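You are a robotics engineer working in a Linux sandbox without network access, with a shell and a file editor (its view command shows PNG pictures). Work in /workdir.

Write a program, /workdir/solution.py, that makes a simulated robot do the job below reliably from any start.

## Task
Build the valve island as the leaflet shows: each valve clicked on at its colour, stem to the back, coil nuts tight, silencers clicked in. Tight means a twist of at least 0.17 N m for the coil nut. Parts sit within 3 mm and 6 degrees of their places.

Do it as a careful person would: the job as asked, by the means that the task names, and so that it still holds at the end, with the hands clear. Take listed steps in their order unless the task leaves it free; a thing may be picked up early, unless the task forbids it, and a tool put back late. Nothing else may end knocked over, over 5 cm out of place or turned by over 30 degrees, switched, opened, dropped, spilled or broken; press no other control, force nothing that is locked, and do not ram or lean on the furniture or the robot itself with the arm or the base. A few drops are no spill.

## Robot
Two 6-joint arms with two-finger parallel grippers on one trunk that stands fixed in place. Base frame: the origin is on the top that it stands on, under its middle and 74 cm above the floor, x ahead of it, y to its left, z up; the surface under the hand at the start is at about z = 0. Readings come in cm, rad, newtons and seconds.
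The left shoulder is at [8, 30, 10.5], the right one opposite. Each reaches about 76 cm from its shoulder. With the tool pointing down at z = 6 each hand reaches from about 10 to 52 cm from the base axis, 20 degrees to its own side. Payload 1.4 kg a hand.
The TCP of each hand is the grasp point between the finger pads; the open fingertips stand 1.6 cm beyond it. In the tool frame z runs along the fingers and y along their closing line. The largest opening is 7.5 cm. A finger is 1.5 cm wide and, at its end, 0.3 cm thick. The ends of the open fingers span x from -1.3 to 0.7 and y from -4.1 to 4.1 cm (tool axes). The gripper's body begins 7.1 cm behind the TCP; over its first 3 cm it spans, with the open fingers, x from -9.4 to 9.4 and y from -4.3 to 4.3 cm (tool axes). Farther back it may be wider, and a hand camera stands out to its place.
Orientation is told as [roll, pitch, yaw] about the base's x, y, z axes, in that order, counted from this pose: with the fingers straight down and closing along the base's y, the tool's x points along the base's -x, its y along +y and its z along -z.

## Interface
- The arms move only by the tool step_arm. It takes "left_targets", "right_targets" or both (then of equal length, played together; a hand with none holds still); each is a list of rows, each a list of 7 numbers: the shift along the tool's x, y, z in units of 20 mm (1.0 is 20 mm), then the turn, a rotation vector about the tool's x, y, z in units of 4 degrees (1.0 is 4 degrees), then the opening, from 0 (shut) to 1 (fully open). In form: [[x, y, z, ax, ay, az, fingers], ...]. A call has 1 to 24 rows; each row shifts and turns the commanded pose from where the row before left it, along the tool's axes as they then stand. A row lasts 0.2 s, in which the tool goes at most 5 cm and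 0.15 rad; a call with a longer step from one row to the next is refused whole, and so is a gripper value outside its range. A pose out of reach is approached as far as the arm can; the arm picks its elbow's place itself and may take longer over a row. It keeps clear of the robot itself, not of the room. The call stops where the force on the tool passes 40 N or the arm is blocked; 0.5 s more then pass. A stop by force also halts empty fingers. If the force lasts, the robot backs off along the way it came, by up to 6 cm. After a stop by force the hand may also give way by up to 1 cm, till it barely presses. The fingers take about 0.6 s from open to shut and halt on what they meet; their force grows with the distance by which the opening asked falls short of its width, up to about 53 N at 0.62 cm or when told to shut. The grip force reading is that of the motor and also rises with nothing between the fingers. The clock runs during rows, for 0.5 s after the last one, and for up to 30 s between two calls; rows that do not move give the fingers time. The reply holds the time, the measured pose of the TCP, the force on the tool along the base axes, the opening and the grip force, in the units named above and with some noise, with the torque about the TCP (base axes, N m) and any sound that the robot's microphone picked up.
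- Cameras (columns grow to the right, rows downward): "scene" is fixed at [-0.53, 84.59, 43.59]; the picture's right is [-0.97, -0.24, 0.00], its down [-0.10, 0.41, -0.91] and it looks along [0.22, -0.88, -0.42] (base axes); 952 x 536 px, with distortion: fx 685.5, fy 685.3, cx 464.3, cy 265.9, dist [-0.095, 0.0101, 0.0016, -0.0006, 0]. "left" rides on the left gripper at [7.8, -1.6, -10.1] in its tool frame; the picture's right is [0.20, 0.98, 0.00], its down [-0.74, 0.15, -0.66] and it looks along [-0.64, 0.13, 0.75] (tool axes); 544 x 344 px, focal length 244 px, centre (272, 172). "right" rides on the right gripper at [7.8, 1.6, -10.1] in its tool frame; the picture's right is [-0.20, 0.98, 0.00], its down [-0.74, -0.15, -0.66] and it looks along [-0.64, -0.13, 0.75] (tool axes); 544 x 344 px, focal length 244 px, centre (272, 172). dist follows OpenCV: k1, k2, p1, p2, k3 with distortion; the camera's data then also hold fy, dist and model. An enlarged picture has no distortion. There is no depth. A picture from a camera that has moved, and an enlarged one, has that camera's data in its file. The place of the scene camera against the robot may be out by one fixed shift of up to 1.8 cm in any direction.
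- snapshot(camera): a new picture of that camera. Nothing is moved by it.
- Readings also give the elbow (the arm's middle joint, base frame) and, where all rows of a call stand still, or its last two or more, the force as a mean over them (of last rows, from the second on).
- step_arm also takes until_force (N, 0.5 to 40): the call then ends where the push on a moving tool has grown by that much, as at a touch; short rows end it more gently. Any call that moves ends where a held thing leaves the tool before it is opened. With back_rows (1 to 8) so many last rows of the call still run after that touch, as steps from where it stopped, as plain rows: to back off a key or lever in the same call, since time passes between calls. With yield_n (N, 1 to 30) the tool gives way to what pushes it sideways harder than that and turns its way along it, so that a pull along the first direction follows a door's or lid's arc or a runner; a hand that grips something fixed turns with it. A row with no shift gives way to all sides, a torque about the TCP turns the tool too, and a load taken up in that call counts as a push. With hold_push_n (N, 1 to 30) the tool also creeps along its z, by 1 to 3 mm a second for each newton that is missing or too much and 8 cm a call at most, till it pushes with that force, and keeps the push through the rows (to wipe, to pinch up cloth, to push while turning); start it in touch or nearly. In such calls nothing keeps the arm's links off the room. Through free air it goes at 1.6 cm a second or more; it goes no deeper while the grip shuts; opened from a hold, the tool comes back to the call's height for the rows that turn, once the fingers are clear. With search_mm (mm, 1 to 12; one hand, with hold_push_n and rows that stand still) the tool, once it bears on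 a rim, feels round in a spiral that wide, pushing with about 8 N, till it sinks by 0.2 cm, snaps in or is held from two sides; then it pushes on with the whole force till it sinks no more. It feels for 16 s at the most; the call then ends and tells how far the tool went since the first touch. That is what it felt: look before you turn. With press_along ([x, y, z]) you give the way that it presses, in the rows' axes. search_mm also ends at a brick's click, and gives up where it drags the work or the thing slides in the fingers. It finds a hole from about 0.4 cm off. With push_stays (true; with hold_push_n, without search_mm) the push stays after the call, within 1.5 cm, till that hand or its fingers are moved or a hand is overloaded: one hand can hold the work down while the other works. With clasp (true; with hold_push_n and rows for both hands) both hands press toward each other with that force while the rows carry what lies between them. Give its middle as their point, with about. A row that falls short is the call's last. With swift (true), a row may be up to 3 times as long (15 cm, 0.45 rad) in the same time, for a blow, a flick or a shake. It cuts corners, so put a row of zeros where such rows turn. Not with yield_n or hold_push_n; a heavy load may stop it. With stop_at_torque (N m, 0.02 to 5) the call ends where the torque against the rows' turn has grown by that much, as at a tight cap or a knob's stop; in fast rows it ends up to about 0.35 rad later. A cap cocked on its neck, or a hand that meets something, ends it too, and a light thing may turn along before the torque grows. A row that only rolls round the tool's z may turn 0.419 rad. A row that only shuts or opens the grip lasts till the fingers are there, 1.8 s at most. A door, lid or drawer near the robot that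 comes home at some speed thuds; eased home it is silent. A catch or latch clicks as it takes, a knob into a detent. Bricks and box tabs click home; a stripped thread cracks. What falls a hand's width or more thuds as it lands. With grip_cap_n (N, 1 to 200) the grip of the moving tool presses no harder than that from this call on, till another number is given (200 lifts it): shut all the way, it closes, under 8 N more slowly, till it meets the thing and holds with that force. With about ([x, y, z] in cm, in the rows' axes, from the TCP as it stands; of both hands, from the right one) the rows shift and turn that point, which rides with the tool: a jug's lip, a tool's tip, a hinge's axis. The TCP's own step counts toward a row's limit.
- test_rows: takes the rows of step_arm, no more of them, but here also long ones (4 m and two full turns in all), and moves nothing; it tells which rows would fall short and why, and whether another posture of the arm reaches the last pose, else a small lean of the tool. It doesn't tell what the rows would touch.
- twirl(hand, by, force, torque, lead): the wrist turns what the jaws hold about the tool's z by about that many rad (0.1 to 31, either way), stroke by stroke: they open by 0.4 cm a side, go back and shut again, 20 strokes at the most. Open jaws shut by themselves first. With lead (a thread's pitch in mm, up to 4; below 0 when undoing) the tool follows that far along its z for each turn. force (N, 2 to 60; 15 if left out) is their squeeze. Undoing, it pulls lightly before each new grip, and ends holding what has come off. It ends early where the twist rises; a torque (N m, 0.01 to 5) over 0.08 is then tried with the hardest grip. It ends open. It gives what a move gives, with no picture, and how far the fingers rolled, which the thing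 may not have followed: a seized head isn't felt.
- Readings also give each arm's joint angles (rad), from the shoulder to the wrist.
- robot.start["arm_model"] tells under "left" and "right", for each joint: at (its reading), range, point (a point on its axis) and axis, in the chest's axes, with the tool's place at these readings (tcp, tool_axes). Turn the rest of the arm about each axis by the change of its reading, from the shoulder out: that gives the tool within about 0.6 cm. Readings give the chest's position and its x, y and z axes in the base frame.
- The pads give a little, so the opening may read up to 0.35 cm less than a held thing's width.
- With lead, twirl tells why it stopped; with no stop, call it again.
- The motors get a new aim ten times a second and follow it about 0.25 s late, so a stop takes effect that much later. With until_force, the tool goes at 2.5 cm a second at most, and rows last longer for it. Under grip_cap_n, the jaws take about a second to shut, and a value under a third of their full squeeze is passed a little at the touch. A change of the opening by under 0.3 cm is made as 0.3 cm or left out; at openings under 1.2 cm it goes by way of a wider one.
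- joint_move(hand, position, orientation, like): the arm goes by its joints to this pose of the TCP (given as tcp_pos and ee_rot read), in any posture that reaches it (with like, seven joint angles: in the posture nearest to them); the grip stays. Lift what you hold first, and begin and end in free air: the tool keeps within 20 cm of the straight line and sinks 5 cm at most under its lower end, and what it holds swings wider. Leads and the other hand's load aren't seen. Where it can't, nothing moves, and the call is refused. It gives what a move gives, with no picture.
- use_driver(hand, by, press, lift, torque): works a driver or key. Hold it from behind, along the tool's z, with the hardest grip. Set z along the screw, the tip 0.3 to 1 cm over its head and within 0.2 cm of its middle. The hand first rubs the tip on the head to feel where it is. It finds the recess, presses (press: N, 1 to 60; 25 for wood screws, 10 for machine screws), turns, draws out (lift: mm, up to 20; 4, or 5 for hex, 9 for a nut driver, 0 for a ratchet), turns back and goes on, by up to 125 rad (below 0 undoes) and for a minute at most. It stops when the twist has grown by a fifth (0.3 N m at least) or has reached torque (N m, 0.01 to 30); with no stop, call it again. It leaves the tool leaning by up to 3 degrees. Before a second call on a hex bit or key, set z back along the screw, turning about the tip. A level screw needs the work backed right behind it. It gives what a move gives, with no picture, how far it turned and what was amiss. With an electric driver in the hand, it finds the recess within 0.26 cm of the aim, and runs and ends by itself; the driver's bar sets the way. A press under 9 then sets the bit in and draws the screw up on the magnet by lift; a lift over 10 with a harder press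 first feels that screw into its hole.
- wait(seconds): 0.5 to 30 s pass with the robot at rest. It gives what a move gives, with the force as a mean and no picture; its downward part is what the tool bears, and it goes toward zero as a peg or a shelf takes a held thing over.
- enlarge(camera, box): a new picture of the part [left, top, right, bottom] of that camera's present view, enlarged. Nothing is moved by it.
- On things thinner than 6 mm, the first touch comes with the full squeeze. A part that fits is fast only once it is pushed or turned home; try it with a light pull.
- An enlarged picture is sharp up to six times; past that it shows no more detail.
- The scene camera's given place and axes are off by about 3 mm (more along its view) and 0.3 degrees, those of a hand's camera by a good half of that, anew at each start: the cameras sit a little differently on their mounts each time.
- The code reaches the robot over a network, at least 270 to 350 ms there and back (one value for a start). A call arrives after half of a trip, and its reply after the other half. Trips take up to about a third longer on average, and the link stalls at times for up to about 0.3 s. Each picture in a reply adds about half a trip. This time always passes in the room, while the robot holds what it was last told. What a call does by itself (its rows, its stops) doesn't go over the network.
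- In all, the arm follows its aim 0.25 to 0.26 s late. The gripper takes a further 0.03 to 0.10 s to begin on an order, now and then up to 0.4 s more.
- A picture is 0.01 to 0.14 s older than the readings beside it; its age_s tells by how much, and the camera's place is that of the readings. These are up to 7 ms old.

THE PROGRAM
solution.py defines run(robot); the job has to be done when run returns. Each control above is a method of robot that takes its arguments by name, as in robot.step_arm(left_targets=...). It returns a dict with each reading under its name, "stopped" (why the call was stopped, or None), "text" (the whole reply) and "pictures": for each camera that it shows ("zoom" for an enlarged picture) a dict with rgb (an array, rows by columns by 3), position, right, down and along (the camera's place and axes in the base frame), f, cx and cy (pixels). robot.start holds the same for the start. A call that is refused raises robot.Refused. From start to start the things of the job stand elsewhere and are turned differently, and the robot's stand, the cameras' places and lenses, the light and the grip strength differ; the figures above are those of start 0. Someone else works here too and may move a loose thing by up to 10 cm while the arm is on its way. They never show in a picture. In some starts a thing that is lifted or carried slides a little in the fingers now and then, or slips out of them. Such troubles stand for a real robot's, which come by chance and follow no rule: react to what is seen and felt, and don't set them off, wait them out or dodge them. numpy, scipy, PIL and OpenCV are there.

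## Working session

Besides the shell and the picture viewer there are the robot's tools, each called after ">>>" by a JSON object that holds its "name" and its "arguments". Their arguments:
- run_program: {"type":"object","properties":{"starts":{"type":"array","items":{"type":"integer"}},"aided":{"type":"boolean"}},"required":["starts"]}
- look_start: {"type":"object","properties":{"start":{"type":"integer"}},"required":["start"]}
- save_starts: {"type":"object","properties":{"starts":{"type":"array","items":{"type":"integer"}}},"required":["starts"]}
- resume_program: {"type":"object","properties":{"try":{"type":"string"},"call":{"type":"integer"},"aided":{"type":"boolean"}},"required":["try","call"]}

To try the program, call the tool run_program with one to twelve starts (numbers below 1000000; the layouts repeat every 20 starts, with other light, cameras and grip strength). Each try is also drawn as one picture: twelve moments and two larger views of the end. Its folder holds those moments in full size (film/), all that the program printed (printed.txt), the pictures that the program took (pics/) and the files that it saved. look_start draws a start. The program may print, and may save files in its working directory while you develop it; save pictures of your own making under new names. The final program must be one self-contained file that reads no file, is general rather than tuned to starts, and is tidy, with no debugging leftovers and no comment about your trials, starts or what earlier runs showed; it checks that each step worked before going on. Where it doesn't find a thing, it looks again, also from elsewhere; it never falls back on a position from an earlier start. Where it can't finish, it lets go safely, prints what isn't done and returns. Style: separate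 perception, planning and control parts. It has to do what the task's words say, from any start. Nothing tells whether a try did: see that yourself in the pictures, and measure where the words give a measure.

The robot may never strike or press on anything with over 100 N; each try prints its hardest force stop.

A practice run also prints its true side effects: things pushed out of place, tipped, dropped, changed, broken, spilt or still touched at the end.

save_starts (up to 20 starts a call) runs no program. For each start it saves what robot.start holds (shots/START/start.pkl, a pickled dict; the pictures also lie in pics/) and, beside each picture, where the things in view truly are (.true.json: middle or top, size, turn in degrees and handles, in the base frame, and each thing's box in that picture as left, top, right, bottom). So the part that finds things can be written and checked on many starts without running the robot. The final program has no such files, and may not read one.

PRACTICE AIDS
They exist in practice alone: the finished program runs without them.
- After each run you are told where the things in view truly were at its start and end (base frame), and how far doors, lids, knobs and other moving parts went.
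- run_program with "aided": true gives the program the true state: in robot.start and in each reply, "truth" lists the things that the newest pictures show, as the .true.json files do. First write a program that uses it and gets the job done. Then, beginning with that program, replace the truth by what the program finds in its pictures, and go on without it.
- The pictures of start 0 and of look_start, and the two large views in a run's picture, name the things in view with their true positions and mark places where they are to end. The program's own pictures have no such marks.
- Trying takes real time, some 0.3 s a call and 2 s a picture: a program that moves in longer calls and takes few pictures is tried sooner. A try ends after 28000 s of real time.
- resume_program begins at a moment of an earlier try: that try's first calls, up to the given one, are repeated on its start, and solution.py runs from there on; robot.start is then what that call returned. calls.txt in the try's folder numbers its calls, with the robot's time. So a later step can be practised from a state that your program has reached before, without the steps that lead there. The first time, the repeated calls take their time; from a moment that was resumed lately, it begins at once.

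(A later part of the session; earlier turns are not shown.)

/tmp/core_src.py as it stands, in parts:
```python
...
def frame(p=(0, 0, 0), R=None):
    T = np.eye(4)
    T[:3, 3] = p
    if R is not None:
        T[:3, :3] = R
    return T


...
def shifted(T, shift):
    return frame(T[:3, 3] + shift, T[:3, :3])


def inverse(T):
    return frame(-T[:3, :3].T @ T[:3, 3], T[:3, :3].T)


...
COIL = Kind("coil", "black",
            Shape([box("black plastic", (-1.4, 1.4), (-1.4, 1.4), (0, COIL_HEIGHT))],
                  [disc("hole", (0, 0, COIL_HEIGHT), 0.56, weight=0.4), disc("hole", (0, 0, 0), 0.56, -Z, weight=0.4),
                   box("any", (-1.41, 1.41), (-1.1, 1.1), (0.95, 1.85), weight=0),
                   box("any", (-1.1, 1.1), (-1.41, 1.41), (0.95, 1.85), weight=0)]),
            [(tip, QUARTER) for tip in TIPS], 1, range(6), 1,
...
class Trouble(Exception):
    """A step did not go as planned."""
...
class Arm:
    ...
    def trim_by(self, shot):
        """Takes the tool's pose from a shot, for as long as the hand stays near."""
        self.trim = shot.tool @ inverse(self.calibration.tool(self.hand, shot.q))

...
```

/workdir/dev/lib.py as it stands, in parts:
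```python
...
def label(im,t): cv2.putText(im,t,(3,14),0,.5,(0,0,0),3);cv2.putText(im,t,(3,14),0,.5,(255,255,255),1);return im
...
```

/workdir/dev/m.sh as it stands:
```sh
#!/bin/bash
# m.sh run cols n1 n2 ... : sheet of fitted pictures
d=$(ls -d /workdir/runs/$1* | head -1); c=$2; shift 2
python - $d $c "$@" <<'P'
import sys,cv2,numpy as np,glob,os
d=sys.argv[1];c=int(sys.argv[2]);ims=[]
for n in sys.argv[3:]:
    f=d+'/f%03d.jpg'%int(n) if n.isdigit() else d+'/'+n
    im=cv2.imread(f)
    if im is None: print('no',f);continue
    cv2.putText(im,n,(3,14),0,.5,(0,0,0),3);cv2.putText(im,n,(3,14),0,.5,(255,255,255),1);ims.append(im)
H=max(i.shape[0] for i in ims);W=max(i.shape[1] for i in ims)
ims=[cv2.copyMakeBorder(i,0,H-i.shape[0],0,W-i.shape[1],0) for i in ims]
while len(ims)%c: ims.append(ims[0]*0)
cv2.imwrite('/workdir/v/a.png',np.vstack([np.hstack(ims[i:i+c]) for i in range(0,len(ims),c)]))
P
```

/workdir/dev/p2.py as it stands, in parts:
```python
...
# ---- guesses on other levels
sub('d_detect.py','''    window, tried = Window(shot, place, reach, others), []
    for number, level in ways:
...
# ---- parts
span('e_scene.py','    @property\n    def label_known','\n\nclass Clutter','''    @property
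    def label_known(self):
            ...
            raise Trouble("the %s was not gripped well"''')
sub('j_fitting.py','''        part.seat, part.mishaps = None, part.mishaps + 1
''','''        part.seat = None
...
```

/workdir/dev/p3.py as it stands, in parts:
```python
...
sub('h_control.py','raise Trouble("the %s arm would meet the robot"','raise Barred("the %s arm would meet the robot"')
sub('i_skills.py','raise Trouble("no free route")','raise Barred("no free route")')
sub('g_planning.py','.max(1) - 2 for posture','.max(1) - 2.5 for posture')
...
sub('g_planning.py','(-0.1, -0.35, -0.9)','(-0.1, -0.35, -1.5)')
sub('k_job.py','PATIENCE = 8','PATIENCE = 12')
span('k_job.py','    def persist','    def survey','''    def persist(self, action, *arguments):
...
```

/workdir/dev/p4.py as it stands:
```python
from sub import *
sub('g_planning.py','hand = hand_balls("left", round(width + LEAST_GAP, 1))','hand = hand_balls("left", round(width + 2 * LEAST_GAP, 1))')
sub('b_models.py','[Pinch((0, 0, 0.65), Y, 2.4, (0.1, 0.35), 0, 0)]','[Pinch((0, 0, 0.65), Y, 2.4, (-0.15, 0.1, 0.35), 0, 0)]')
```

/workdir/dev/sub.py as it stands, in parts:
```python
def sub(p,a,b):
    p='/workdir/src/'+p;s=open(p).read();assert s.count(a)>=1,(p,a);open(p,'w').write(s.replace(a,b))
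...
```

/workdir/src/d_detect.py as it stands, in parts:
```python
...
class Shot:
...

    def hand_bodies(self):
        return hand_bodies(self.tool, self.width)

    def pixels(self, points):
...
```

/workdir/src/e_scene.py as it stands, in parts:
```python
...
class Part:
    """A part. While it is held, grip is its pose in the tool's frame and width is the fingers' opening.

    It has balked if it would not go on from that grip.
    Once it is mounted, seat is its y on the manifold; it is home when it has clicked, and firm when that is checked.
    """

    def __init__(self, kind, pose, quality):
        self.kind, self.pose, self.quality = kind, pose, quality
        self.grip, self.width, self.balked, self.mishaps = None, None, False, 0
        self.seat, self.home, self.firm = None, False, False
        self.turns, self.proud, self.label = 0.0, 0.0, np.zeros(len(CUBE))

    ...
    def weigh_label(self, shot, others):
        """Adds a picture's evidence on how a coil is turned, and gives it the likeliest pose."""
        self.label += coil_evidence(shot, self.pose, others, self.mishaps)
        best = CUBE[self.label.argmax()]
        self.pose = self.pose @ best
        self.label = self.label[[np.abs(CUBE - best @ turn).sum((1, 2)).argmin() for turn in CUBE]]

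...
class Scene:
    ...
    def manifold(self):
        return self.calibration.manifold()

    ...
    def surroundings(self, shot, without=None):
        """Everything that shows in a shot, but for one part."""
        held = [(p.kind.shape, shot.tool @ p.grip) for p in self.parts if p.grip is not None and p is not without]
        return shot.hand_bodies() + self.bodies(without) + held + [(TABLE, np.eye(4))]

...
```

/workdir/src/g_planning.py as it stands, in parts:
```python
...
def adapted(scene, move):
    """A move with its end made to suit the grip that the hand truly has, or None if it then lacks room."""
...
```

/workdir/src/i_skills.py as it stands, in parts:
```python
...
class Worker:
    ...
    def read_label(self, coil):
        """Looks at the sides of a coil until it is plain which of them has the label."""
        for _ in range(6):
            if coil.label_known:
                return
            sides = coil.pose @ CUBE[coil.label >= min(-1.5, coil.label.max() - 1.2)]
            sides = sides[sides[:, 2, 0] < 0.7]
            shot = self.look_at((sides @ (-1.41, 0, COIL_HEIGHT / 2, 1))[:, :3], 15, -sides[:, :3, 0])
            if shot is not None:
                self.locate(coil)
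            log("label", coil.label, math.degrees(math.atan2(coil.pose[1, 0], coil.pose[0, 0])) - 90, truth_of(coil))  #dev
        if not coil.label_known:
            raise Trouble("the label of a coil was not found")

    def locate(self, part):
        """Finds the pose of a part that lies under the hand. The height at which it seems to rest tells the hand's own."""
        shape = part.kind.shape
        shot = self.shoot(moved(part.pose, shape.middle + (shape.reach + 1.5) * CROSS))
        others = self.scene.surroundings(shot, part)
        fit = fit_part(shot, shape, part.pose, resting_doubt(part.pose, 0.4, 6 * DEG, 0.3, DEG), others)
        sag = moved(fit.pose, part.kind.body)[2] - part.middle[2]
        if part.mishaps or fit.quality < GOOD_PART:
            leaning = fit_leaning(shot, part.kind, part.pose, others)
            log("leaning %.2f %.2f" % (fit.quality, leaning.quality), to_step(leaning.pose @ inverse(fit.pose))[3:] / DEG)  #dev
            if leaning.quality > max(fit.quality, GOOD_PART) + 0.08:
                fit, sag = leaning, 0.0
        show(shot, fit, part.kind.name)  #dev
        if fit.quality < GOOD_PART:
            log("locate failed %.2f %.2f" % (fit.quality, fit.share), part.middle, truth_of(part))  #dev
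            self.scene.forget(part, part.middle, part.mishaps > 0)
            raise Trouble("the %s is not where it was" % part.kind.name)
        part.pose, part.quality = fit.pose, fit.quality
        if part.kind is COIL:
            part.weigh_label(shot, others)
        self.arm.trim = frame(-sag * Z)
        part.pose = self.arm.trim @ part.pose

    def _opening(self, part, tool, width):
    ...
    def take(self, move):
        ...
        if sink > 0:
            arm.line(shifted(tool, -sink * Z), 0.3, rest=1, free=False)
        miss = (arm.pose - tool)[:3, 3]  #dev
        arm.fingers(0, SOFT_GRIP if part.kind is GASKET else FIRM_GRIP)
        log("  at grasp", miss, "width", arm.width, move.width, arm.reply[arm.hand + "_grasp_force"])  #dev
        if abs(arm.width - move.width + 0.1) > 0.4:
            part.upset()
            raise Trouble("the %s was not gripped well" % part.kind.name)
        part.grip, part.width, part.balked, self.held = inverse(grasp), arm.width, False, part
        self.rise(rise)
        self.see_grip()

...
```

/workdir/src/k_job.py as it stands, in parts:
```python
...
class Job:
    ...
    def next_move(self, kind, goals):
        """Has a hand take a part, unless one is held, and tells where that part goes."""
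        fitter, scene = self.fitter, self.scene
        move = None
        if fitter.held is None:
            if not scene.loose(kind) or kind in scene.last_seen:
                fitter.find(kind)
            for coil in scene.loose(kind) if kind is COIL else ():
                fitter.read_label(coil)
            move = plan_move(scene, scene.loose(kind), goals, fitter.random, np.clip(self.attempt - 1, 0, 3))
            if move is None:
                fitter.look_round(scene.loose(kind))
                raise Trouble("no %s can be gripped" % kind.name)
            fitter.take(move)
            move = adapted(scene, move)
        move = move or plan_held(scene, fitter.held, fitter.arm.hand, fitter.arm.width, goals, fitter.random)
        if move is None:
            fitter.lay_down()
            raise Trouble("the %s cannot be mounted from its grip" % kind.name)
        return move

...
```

View /workdir/runs/054_start136/film.png

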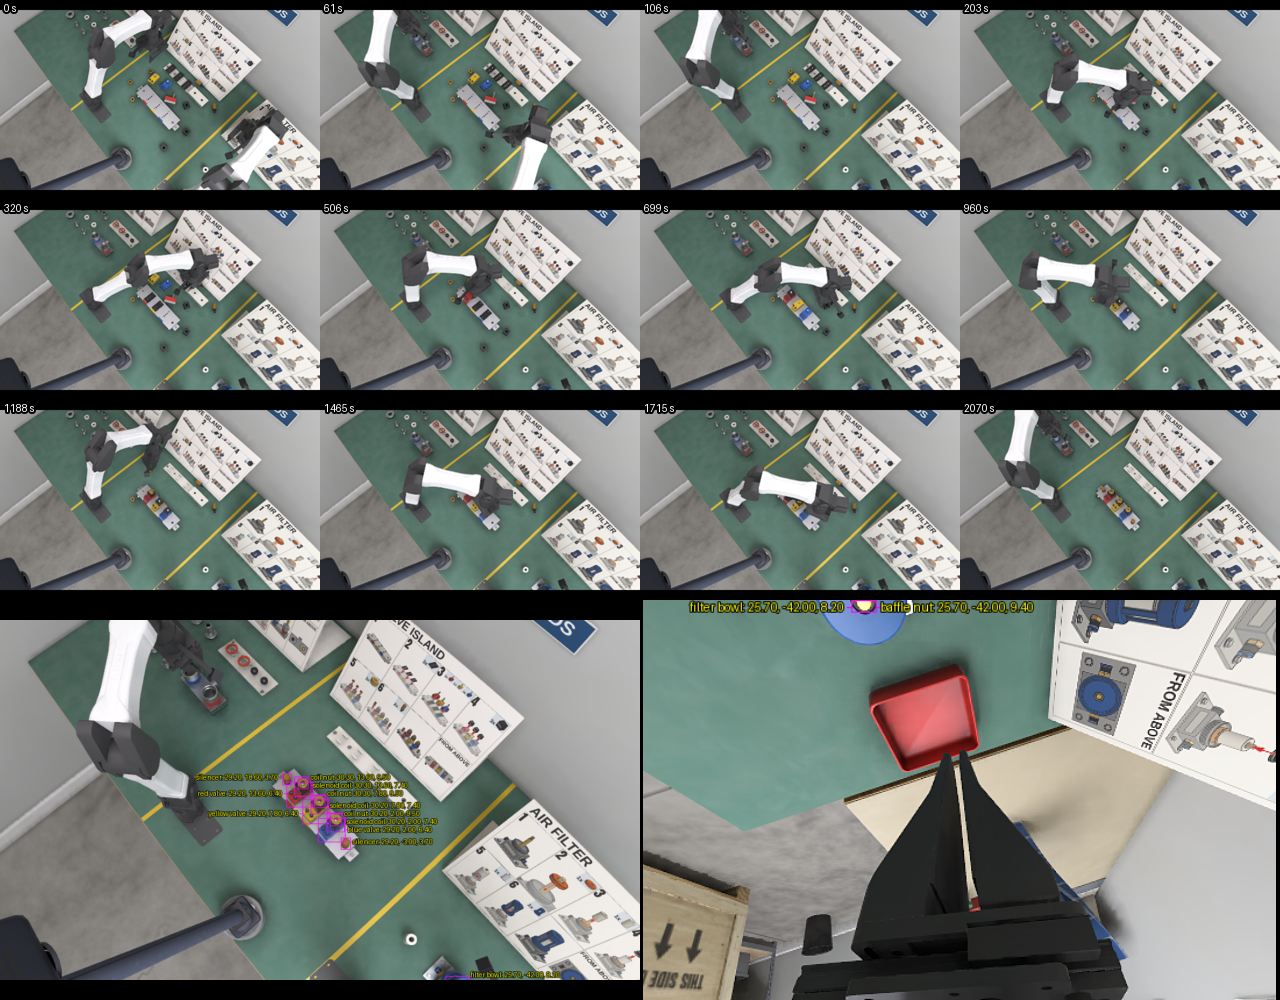

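```bash
cd /workdir/runs; grep -B12 -A12 "TROUBLE the left arm was stopped" 054_start122/log.txt | cut -c1-200; echo; sed -n '/c33[0-9] /,/c45[0-9] /p' 054_start131/log.txt | sed 's/  */ /g' | cut -c1-250 | head -60
```

```text
[1176 c514 p86]    twist 0.26 True 6.17 lead -0.038 2.15 [ 0.05 -0.09  0.54]
[1179 c516 p86]    twist 0.33 True 6.18 lead -0.043 2.11 [ 0.04 -0.1   0.54]
[1180 c517 p86]    twist 0.39 True 6.18 lead -0.047 2.11 [ 0.04 -0.05  0.55]
[1181 c518 p86]    twist 0.41 True 6.19 lead -0.058 2.11 [-0.   -0.04  0.55]
[1187 c521 p86] tighten left 84 True [0.   0.   0.27 0.33 0.34] 6.191127286274729
[1187 c522 p87]   off seat coil nut q 0.79 0.79 share 1.00 [ 0.02  0.01  0.1   0.13 -0.16 -0.01] TRUTH [30.2, 18.6, 9.4] yaw -60.0 tilt 0 err [ 0.07 -0.1   0.15]
[1187 c523 p88]   off seat coil q 0.79 0.79 share 0.45 [ 0.06 -0.03 -0.08 -0.18  0.16  0.08] TRUTH [30.2, 18.6, 7.4] yaw -90.0 tilt 0 err [ 0.1  -0.12 -0.08]
[1187 c523 p88] STATE p10
[1205 c528 p89] take coil nut left shift [ 0.02  0.02 -0.  ] tilt 0 open 4.4 sag -0.04 q 0.82 TRUTH [28.5, 31.4, 0.7] yaw -95.0 tilt 0 err [ 0.05  0.08 -0.06] -> 0.0
[1212 c533 p89]   at grasp [0.05 0.12 0.04] width 2.15 2.4 51.7
[1214 c535 p90]   grip q 0.91 share 0.92 [ 0.03 -0.1   0.01  0.23  0.15 -0.  ]
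[1218 c537 p90]    STOPPED step_arm stopped in row 5 (left hand): the held thing left the tool; the commanded pose is now the measured one
[1218 c537 p90] TROUBLE the left arm was stopped: stopped in row 5 (left hand): the held thing left the tool; the commanded pose is now the measured one
[1218 c537 p90] STATE t537
[1225 c543 p91] find coil nut [28.78 31.48  0.  ] 1 0
[1236 c547 p92] take coil nut left shift [-0.08  0.04 -0.  ] tilt 0 open 4.4 sag -0.05 q 0.85 TRUTH [32.7, 36.0, 0.7] yaw -151.0 tilt 0 err [-0.04  0.08 -0.06] -> 0.0
[1242 c552 p92]   at grasp [-0.07  0.03 -0.1 ] width 2.15 2.4 52.0
[1245 c554 p93]   grip q 0.90 share 0.91 [-0.03 -0.1  -0.08  0.18 -0.13 -0.  ]
[1250 c557 p94]   grip q 0.83 share 0.91 [-0.02  0.01  0.03  0.07  0.48  0.  ]
[1258 c562 p95]   grip q 0.85 share 0.91 [-0.    0.   -0.   -0.1   0.24  0.  ]
[1258 c562 p95]   over [-0.01 -0.02  1.15 -0.37  0.51 -0.  ] TRUTH [30.2, 12.8, 10.7] yaw 155.0 tilt 0 err [-0.04 -0.11 -0.1 ]
[1263 c564 p95]   entered [-0.05  0.11  0.44  0.27  0.02 -0.  ] [-0.4, -0.6, 8.5]
[1274 c569 p96]   grip q 0.89 share 0.91 [-0.01 -0.   -0.02  0.4   0.46 -0.  ]
[1274 c569 p96]   started 55 [0.03 0.23 0.67] TRUTH [30.2, 12.8, 10.0] yaw 2.0 tilt 1 err [0.   0.12 0.12]
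[1281 c574 p98]   off seat coil nut q 0.84 0.82 share 1.00 [-0.    0.    0.5   0.75 -0.03 -0.  ] TRUTH [30.2, 12.8, 10.0] yaw 2.0 tilt 0 err [-0.02 -0.11 -0.05]

[684 c332 p61] label [ 1.11 -1. -0.88 -3.04 -153. -153. -153. -153. -153. -153. -153. -153. -153. -153. -153. -153. -153. -153. -153. -153. -153.
 -153. -153. -153. ] -199.48393958823956 TRUTH [5.7, -14.1, 1.4] yaw 161.0 tilt 0 err [ 0.04 0.18 -0.02]
[693 c337 p63] label [ 0. -1.65 -1.64 -0.05 -153. -153. -153. -153. -153. -153. -153. -153. -153. -153. -153. -153. -153. -153. -153. -153. -153.
 -153. -153. -153. ] -253.44388347726107 TRUTH [36.7, -24.1, 1.4] yaw 107.0 tilt 0 err [-0.17 -0.02 -0.02]
[698 c341 p65] label [ 0. -1.65 -1.64 -0.05 -162. -162. -162. -162. -162. -162. -162. -162. -162. -162. -162. -162. -162. -162. -162. -162. -162.
 -162. -162. -162. ] -253.57341553783155 TRUTH [36.7, -24.1, 1.4] yaw 107.0 tilt 0 err [-0.4 -0.03 -0.02]
[702 c345 p67] label [ 0. -1.65 -1.64 -0.05 -171. -171. -171. -171. -171. -171. -171. -171. -171. -171. -171. -171. -171. -171. -171. -171. -171.
 -171. -171. -171. ] -253.5627586638575 TRUTH [36.7, -24.1, 1.4] yaw 107.0 tilt 0 err [-0.21 0.04 -0.02]
[706 c349 p69] label [ 0. -1.65 -1.64 -0.05 -180. -180. -180. -180. -180. -180. -180. -180. -180. -180. -180. -180. -180. -180. -180. -180. -180.
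 -180. -180. -180. ] -253.02264750681738 TRUTH [36.7, -24.1, 1.4] yaw 107.0 tilt 0 err [-0.16 0.22 -0.02]
[711 c353 p71] label [ 0. -1.65 -1.64 -0.05 -189. -189. -189. -189. -189. -189. -189. -189. -189. -189. -189. -189. -189. -189. -189. -189. -189.
 -189. -189. -189. ] -253.06994014096955 TRUTH [36.7, -24.1, 1.4] yaw 107.0 tilt 0 err [-0.11 0.26 -0.02]
[715 c357 p73] label [ 0. -1.65 -1.64 -0.05 -198. -198. -198. -198. -198. -198. -198. -198. -198. -198. -198. -198. -198. -198. -198. -198. -198.
 -198. -198. -198. ] -252.7654957967791 TRUTH [36.7, -24.1, 1.4] yaw 107.0 tilt 0 err [-0.1 0.25 -0.02]
[715 c357 p73] TROUBLE the label of a coil was not found
[715 c357 p73] STATE t357
[719 c361 p75] label [ 0. -1.65 -1.64 -0.05 -207. -207. -207. -207. -207. -207. -207. -207. -207. -207. -207. -207. -207. -207. -207. -207. -207.
 -207. -207. -207. ] -253.3191362027137 TRUTH [36.7, -24.1, 1.4] yaw 107.0 tilt 0 err [-0.07 0.12 -0.02]
[724 c365 p77] label [ 0. -1.65 -1.64 -0.05 -216. -216. -216. -216. -216. -216. -216. -216. -216. -216. -216. -216. -216. -216. -216. -216. -216.
 -216. -216. -216. ] -252.92034268120378 TRUTH [36.7, -24.1, 1.4] yaw 107.0 tilt 0 err [-0.16 0.26 -0.02]
[728 c369 p79] label [ 0. -1.65 -1.64 -0.05 -225. -225. -225. -225. -225. -225. -225. -225. -225. -225. -225. -225. -225. -225. -225. -225. -225.
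 -225. -225. -225. ] -253.49636447272667 TRUTH [36.7, -24.1, 1.4] yaw 107.0 tilt 0 err [-0.07 0.11 -0.02]
[732 c373 p81] label [ 0. -1.65 -1.64 -0.05 -234. -234. -234. -234. -234. -234. -234. -234. -234. -234. -234. -234. -234. -234. -234. -234. -234.
 -234. -234. -234. ] -252.9220657611098 TRUTH [36.7, -24.1, 1.4] yaw 107.0 tilt 0 err [-0.12 0.29 -0.02]
[736 c377 p83] label [ 0. -1.65 -1.64 -0.05 -243. -243. -243. -243. -243. -243. -243. -243. -243. -243. -243. -243. -243. -243. -243. -243. -243.
 -243. -243. -243. ] -253.41148626318895 TRUTH [36.7, -24.1, 1.4] yaw 107.0 tilt 0 err [-0.08 0.13 -0.02]
[740 c381 p85] label [ 0. -1.65 -1.64 -0.05 -252. -252. -252. -252. -252. -252. -252. -252. -252. -252. -252. -252. -252. -252. -252. -252. -252.
 -252. -252. -252. ] -253.34427321025888 TRUTH [36.7, -24.1, 1.4] yaw 107.0 tilt 0 err [-0.18 0.27 -0.02]
[740 c381 p85] TROUBLE the label of a coil was not found
[740 c381 p85] STATE t381
[744 c385 p87] label [ 0. -1.65 -1.64 -0.05 -261. -261. -261. -261. -261. -261. -261. -261. -261. -261. -261. -261. -261. -261. -261. -261. -261.
 -261. -261. -261. ] -253.24829586382316 TRUTH [36.7, -24.1, 1.4] yaw 107.0 tilt 0 err [-0.14 0.12 -0.02]
[749 c389 p89] label [ 0. -1.65 -1.64 -0.05 -270. -270. -270. -270. -270. -270. -270. -270. -270. -270. -270. -270. -270. -270. -270. -270. -270.
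 -270. -270. -270. ] -253.11103154889835 TRUTH [36.7, -24.1, 1.4] yaw 107.0 tilt 0 err [-0.24 0.26 -0.02]
[753 c393 p91] label [ 0. -1.65 -1.64 -0.05 -279. -279. -279. -279. -279. -279. -279. -279. -279. -279. -279. -279. -279. -279. -279. -279. -279.
 -279. -279. -279. ] -253.11643971201244 TRUTH [36.7, -24.1, 1.4] yaw 107.0 tilt 0 err [-0.25 0.17 -0.02]
[757 c397 p93] label [ 0. -1.65 -1.64 -0.05 -288. -288. -288. -288. -288. -288. -288. -288. -288. -288. -288. -288. -288. -288. -288. -288. -288.
 -288. -288. -288. ] -253.20343251378216 TRUTH [36.7, -24.1, 1.4] yaw 107.0 tilt 0 err [-0.2 0.25 -0.02]
[761 c401 p95] label [ 0. -1.65 -1.64 -0.05 -297. -297. -297. -297. -297. -297. -297. -297. -297. -297. -297. -297. -297. -297. -297. -297. -297.
 -297. -297. -297. ] -253.5805138613594 TRUTH [36.7, -24.1, 1.4] yaw 107.0 tilt 0 err [-0.3 0.11 -0.02]
[765 c405 p97] label [ 0. -1.65 -1.64 -0.05 -306. -306. -306. -306. -306. -306. -306. -306. -306. -306. -306. -306. -306. -306. -306. -306. -306.
 -306. -306. -306. ] -253.2645628660904 TRUTH [36.7, -24.1, 1.4] yaw 107.0 tilt 0 err [-0.23 0.25 -0.02]
[765 c405 p97] TROUBLE the label of a coil was not found
[765 c405 p97] STATE t405
[770 c409 p99] label [ 0. -1.65 -1.64 -0.05 -315. -315. -315. -315. -315. -315. -315. -315. -315. -315. -315. -315. -315. -315. -315. -315. -315.
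 -315. -315. -315. ] -253.04144523245338 TRUTH [36.7, -24.1, 1.4] yaw 107.0 tilt 0 err [-0.22 0.2 -0.02]
[774 c413 p101] label [ 0. -1.65 -1.64 -0.05 -324. -324. -324. -324. -324. -324. -324. -324. -324. -324. -324. -324. -324. -324. -324. -324. -324.
 -324. -324. -324. ] -252.89423873989313 TRUTH [36.7, -24.1, 1.4] yaw 107.0 tilt 0 err [-0.14 0.33 -0.02]
[779 c417 p103] label [ 0. -1.65 -1.64 -0.05 -333. -333. -333. -333. -333. -333. -333. -333. -333. -333. -333. -333. -333. -333. -333. -333. -333.
 -333. -333. -333. ] -253.15159768146842 TRUTH [36.7, -24.1, 1.4] yaw 107.0 tilt 0 err [-0.06 0.25 -0.02]
[783 c421 p105] label [ 0. -1.65 -1.79 -1.05 -342. -342. -342. -342. -342. -342. -342. -342. -342. -342. -342. -342. -342. -342. -342. -342. -342.
 -342. -342. -342. ] -253.15362313724563 TRUTH [36.7, -24.1, 1.4] yaw 107.0 tilt 0 err [-0.11 0.24 -0.02]
[786 c425 p107] label [ 0. -1.65 -2.36 -2.05 -351. -351. -351. -351. -351. -351. -351. -351. -351. -351. -351. -351. -351. -351. -351. -351. -351.
 -351. -351. -351. ] -253.61928006843218 TRUTH [36.7, -24.1, 1.4] yaw 107.0 tilt 0 err [-0.12 0.08 -0.02]
[798 c429 p108] leaning 0.00 0.00 [ -1.75 -21.21 0.33]
[798 c429 p108] locate failed 0.00 1.00 [ 24.09 -21.06 1.37] TRUTH [18.7, -22.2, 1.4] yaw -91.0 tilt 0 err [ 5.39 1.14 -0.03]
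[798 c429 p108] TROUBLE the coil is not where it was
[798 c429 p108] STATE t429
[803 c433 p109] find coil [ 24.09 -21.06 0. ] 1 0
[808 c437 p111] label [ 3. 0. 0. -1.97 -18. -18. -18. -18. -18. -18. -18. -18. -18. -18. -18. -18. -18. -18. -18. -18. -18. -18. -18. -18. ] -90.518116499281 TRUTH [18.7, -22.2, 1.4] yaw -91.0 tilt 0 err [ 0.13 -0.19 -0.09]
```

```bash
cd /workdir/runs; grep -B4 -A22 "TROUBLE the right hand does" 054_start134/log.txt | cut -c1-200; echo; grep -B8 -A8 "TROUBLE the left hand does" 054_start136/log.txt | cut -c1-200; echo;  grep -B6 -A8 "TROUBLE the gasket cannot" 054_start129/log.txt | cut -c1-200
```

```text
[1950 c823 p112] STATE p13
[1974 c831 p113] take silencer right shift [ 0.63 -0.37  0.01] tilt 10 open 5.7 sag 0.03 q 0.82 TRUTH [43.4, 1.3, 0.9] yaw 55.0 tilt 91 err [ 0.79 -0.29  0.03] -> None
[1981 c836 p113]     unsettled [ 0.23 -0.01  0.06] 3 [ 0.84  0.89  0.87  1.38  1.74 -1.72]
[1998 c847 p113]     unsettled [ 0.14 -0.11 -1.06] 5 [ 0.84  0.87  1.    1.26  1.76 -1.72]
[1998 c847 p113] TROUBLE the right hand does not get to its place
[1998 c847 p113] STATE t847
[2028 c862 p116] TROUBLE no silencer can be gripped
[2028 c862 p116] STATE t862
[2051 c869 p117] take silencer right shift [ 0.39 -0.34 -0.  ] tilt 10 open 5.7 sag 0.06 q 0.82 TRUTH [43.4, 1.3, 0.9] yaw 55.0 tilt 91 err [ 0.79 -0.3   0.04] -> None
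[2064 c878 p117]   at grasp [0.01 0.05 0.11] width 4.9 5.0 53.7
[2066 c880 p118]   grip q 0.81 share 1.00 [-0.16  0.09  0.11 -0.65 -0.35  0.04]
[2073 c883 p119]   grip q 0.85 share 1.00 [-0.02 -0.01  0.03 -0.12 -0.05 -0.04]
[2111 c897 p120] take silencer left shift [-0.68 -0.41 -0.02] tilt 46 open 3.8 sag -0.10 q 0.88 TRUTH [19.0, 8.7, 0.9] yaw -5.0 tilt 91 err [ 0.17 -0.15  0.06] -> -10.85
[2119 c902 p120]   at grasp [ 0.05 -0.01  0.06] width 1.63 1.8 53.7
[2122 c904 p121]   grip q 0.83 share 0.94 [-0.17  0.11  0.04  0.2  -0.19  0.29]
[2130 c907 p122]   grip q 0.85 share 0.94 [ 0.01 -0.01  0.01  0.18 -0.91  0.17]
[2138 c911 p122]     unsettled [-0.06  0.17 -0.  ] 3 [ 1.31  0.56  1.63  1.2   2.33 -1.23]
[2138 c912 p123]   grip q 0.87 share 0.93 [-0.01 -0.01  0.08 -0.16  0.94 -0.18]
[2138 c912 p123]   over [ 0.25 -0.16  1.72 -0.21 -0.73 -0.  ] TRUTH [29.6, 2.1, 5.4] yaw -136.0 tilt 1 err [ 0.17 -0.14  0.02]
[2149 c918 p123]   entered [-0.23  0.09  0.22 -0.12  1.2   0.  ] [0.9, 0.8, 1.2]
[2151 c919 p123]    push 10 [-0.21 -0.02 -0.19] [-1.4, 0.5, 11.7] False
[2153 c920 p123]    push 13 [-0.21 -0.02 -0.24] [-0.5, 0.7, 14.2] False
[2155 c921 p123]    TEXT heard: snap
[2155 c921 p123]    push 16 [-0.2  -0.03 -0.38] [0.6, 1.7, 16.9] True
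[2162 c925 p124]   off seat silencer q 0.87 0.88 share 1.00 [ 0.03  0.03  0.08 -0.5   0.24 -0.  ] TRUTH [29.2, 2.0, 3.7] yaw -136.0 tilt 0 err [0.34 0.03 0.08]
[2162 c925 p124] STATE p14
[2175 c930 p125]   off seat coil q 0.78 0.89 share 0.76 [ 0.29  0.05 -0.21 -0.07  0.91 -0.82] TRUTH [30.2, 6.9, 7.4] yaw -91.0 tilt 0 err [ 0.59  0.17 -0.21]

[191 c72 p20]   grip q 0.88 share 0.99 [ 0.06  0.07 -0.01  0.46 -0.15 -0.06]
[198 c77 p21]   grip q 0.88 share 0.99 [ 0.03  0.04  0.    0.21  0.05 -0.13]
[198 c77 p21]   over [ 0.05 -0.04  1.49 -0.25  0.11  0.32] TRUTH [29.2, 7.7, 4.3] yaw -90.0 tilt 2 err [ 0.25  0.12 -0.01]
[205 c80 p21]   entered [-0.   -0.02  0.52  0.27 -0.    0.04] [0.2, 1.7, 8.1]
[210 c84 p22]   off seat gasket q 0.93 0.93 share 0.97 [-0.    0.   -0.    0.14 -0.06 -0.26] TRUTH [29.2, 7.8, 2.8] yaw -90.0 tilt 0 err [ 0.18  0.06 -0.  ]
[210 c84 p22] STATE p1
[218 c88 p23] take gasket left shift [ 0.39 -0.35 -0.  ] tilt 7 open 5.0 sag 0.07 q 0.93 TRUTH [48.2, 12.8, 1.6] yaw -90.0 tilt 0 err [ 0.42 -0.36 -0.  ] -> 5.8
[232 c98 p23]     unsettled [-0.42  0.17 -0.09] 5 [0.4  0.77 1.12 1.04 1.65 0.38]
[232 c98 p23] TROUBLE the left hand does not get to its place
[232 c98 p23] STATE t98
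[240 c104 p24] take gasket left shift [ 0.05  0.05 -0.  ] tilt 7 open 5.0 sag 0.03 q 0.93 TRUTH [48.2, 12.8, 1.6] yaw -90.0 tilt 0 err [ 0.48 -0.31 -0.  ] -> 5.8
[252 c112 p24]   at grasp [0.12 0.01 0.15] width 2.94 3.0 12.7
[254 c114 p25]   grip q 0.88 share 0.99 [ 0.01  0.07 -0.06  3.34  0.22 -0.95]
[260 c117 p26]   grip q 0.87 share 0.99 [ 0.01  0.   -0.02  0.47 -0.   -0.05]
[267 c121 p26]     unsettled [0.12 0.01 0.01] 3 [0.65 0.12 1.96 0.94 1.73 0.63]
[267 c122 p27]   grip q 0.89 share 0.99 [ 0.    0.01 -0.01  0.28  0.03  0.01]
[267 c122 p27]   over [-0.14  0.01  1.58 -0.13  0.43 -0.25] TRUTH [29.1, 13.6, 4.4] yaw -91.0 tilt 1 err [ 0.19  0.06 -0.02]

[263 c112 p28]   off seat gasket q 0.97 0.89 share 0.97 [-0.01 -0.04  0.02 -0.   -0.05  0.16] TRUTH [29.2, 3.6, 2.8] yaw -90.0 tilt 0 err [-0.16 -0.16  0.02]
[263 c112 p28] STATE p2
[277 c118 p29] take gasket left shift [ 0.16 -0.18 -0.  ] tilt 15 open 5.0 sag -0.09 q 0.95 TRUTH [48.2, 2.8, 1.6] yaw -90.0 tilt 0 err [-0.04 -0.14  0.01] -> -5.8
[288 c125 p29]   at grasp [ 0.01 -0.06  0.09] width 2.95 3.0 14.9
[290 c127 p30]   grip q 0.79 share 0.98 [-0.08  0.18 -0.45  3.05 -0.   -3.31]
[295 c130 p31]   grip q 0.87 share 0.99 [ 0.03 -0.03 -0.06  3.02 -0.07  1.  ]
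[304 c135 p31] TROUBLE the gasket cannot be mounted from its grip
[304 c135 p31] STATE t135
[311 c139 p32] find gasket [42.5  21.69  0.  ] 1 0
[317 c143 p33] leaning 0.96 0.96 [ 0.26 -0.03 -0.  ]
[317 c143 p33] take gasket left shift [ 0.07 -0.11 -0.  ] tilt 0 open 5.0 sag -0.09 q 0.96 TRUTH [42.3, 22.2, 0.2] yaw -88.0 tilt 0 err [ 0.09 -0.11  0.01] -> -5.8
[328 c150 p33]   at grasp [-0.01  0.14 -0.13] width 2.93 3.0 10.7
[330 c152 p34]   grip q 0.93 share 0.99 [ 0.06  0.04 -0.12 -0.11 -0.1  -0.22]
[342 c156 p35]   grip q 0.90 share 0.99 [ 0.01 -0.06  0.03  0.01  0.02 -0.01]
[346 c159 p36]   grip q 0.90 share 0.99 [-0.    0.    0.01 -0.04  0.08 -0.03]
```

```bash
cd /workdir; dev/m.sh 054_start131 3 63 65 67 69 71 105
```

```text
(no output)
```

View /workdir/v/a.png

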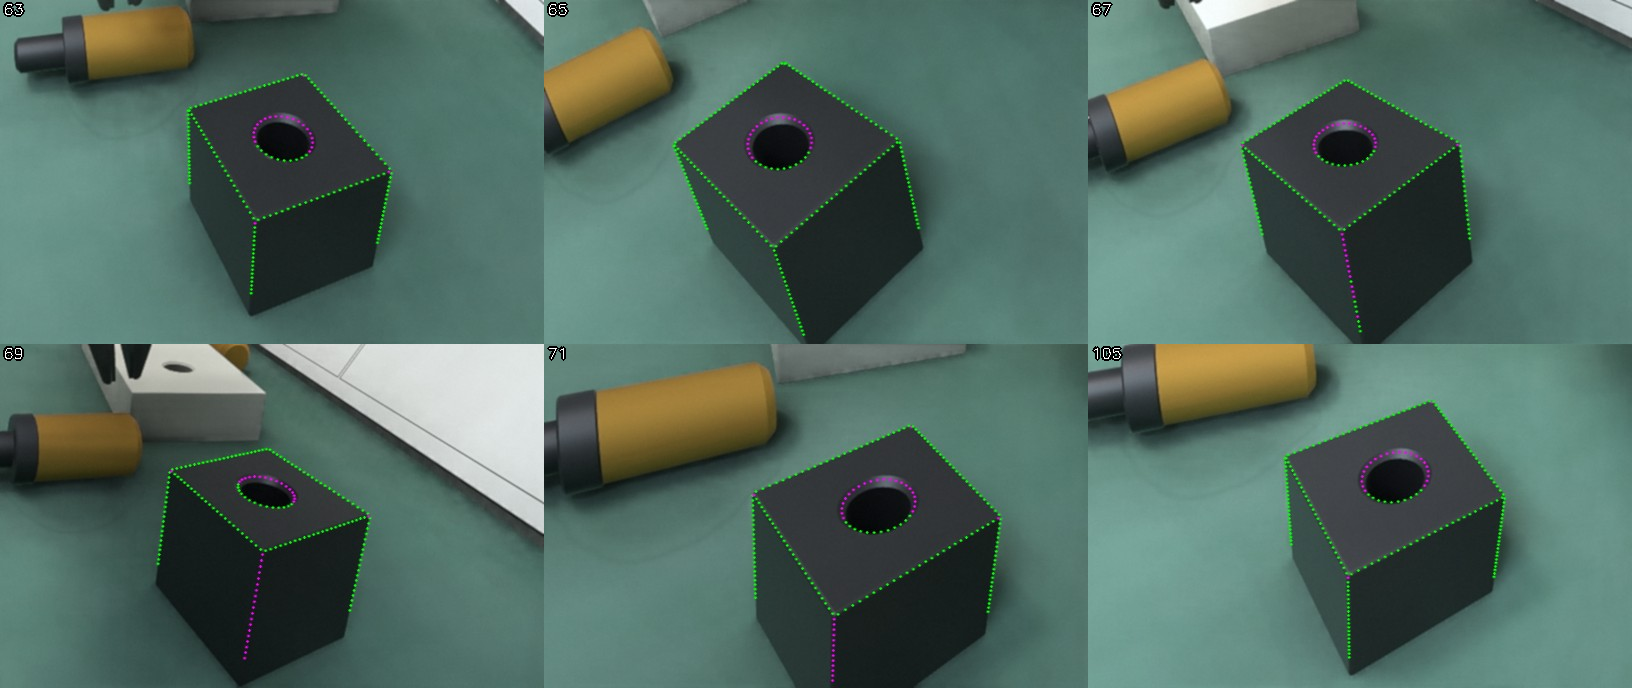

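```bash
cd /workdir/dev; python - <<'E'
from sub import *
sub('d_detect.py','''    def hand_bodies(self):
        return hand_bodies(self.tool, self.width)
''','''    def correct(self, shift):
        """Takes the camera to be elsewhere, by a shift, than was thought."""
        self.sighted = inverse(shifted(self.camera, shift)) @ self.calibration.manifold()

    def hand_bodies(self):
        return hand_bodies(self.tool, self.width)
''')
sub('i_skills.py','''        part.pose, part.quality = fit.pose, fit.quality
        if part.kind is COIL:
            part.weigh_label(shot, others)
        self.arm.trim = frame(-sag * Z)
        part.pose = self.arm.trim @ part.pose
''','''        shot.correct(-sag * Z)
        self.arm.trim_by(shot)
        part.pose, part.quality = shifted(fit.pose, -sag * Z), fit.quality
        if part.kind is COIL:
            part.weigh_label(shot, self.scene.surroundings(shot, part))
''')
sub('i_skills.py','''        if not coil.label_known:
            raise Trouble("the label of a coil was not found")
''','')
sub('i_skills.py','''        """Looks at the sides of a coil until it is plain which of them has the label."""''','''        """Looks at the sides of a coil until it is plain which of them has the label, or until it gives up."""''')
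sub('i_skills.py','''        part.grip, part.width, part.balked, self.held = inverse(grasp), arm.width, False, part
''','''        part.grip, part.width, self.held = inverse(grasp), arm.width, part
        part.needs_regrasp = part.kind is COIL and not part.label_known
''')
sub('e_scene.py','''    It has balked if it would not go on from that grip.
''','''    It needs a regrasp if it would not go on from that grip, or if its label could not be seen where it lay.
''')
sub('e_scene.py','self.balked','self.needs_regrasp')
sub('g_planning.py','part.balked','part.needs_regrasp')
sub('j_fitting.py','part.balked','part.needs_regrasp')
sub('k_job.py','''            move = adapted(scene, move)
''','''            move = None if move.part.needs_regrasp else adapted(scene, move)
''')
E
sed -n 1,60p ../src/f_kinematics.py
```

```text
# ======================================================================================
# Kinematics of the arms, and their calibration against the manifold
# ======================================================================================

HANDS = ("left", "right")
TOOL_DOWN = np.diag([-1.0, 1.0, -1.0])
STIFFNESS = np.array([80.0, 80.0, 80.0, 10.0, 10.0, 10.0])
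WRIST_STOP, STRETCHED = math.pi / 2, 0.55


def about(axis, angles):
    """Rotations about one of the three axes, for an array of angles."""
    i, j = (axis + 1) % 3, (axis + 2) % 3
    R = np.zeros((*np.shape(angles), 3, 3))
    R[..., axis, axis] = 1
    R[..., i, i] = R[..., j, j] = np.cos(angles)
    R[..., j, i] = np.sin(angles)
    R[..., i, j] = -R[..., j, i]
    return R


def read_pose(reply, hand):
    roll, pitch, yaw = reply[hand + "_ee_rot"]
    return frame(reply[hand + "_tcp_pos"], about(2, yaw) @ about(1, pitch) @ about(0, roll) @ TOOL_DOWN)


def read_camera(picture):
    u, _, v = np.linalg.svd(np.c_[picture["right"], picture["down"], picture["along"]])
    return frame(picture["position"], u @ v)


class Chain:
    """An arm with a waist, three pitch joints and a wrist whose two axes meet. Works on arrays of postures."""

    def __init__(self, model, chest):
        used = [i for i, (low, high) in enumerate(model["range"]) if high > low]
        at, points, axes, self.limits = (np.array(model[k], float)[used] for k in ("at", "point", "axis", "range"))
        self.signs = np.sign([axes[0, 2], 1, 1, 1, axes[4, 0], axes[5, 2]])
        self.base = (points[0] + chest) * (1, 1, 0)
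        wrist = points[5] + axes[5] * ((points[4] - points[5]) @ axes[5])
        upper, fore = points[2] - points[1], points[3] - points[2]
        self.shoulder = np.array([np.hypot(*(points[1] - points[0])[:2]), points[1, 2] + chest[2]])
        self.lengths = [np.linalg.norm(link) for link in (upper, fore, wrist - points[3])]
        self.crook = angle_between(upper, fore) - at[2]
        self.tool = np.array(model["tool_axes"]) @ (model["tcp"] - wrist)
        self.barred = []

    def joints(self, q):
        """Where the shoulder, the elbow, the forearm's end and the wrist are."""
        slopes = np.cumsum(q[..., 1:4], axis=-1) + (0, self.crook, 0)
        links = np.stack([np.sin(slopes), np.cos(slopes)], axis=-1) * np.array(self.lengths)[:, None]
        planar = self.shoulder + np.cumsum(np.concatenate([0 * links[..., :1, :], links], axis=-2), axis=-2)
        waist = self.signs[0] * q[..., :1]
        return self.base + np.stack([planar[..., 0] * np.cos(waist), planar[..., 0] * np.sin(waist), planar[..., 1]], -1)

    def wrist_axes(self, q):
        return about(2, self.signs[0] * q[..., 0]) @ about(1, q[..., 1:4].sum(-1) - math.pi)
```

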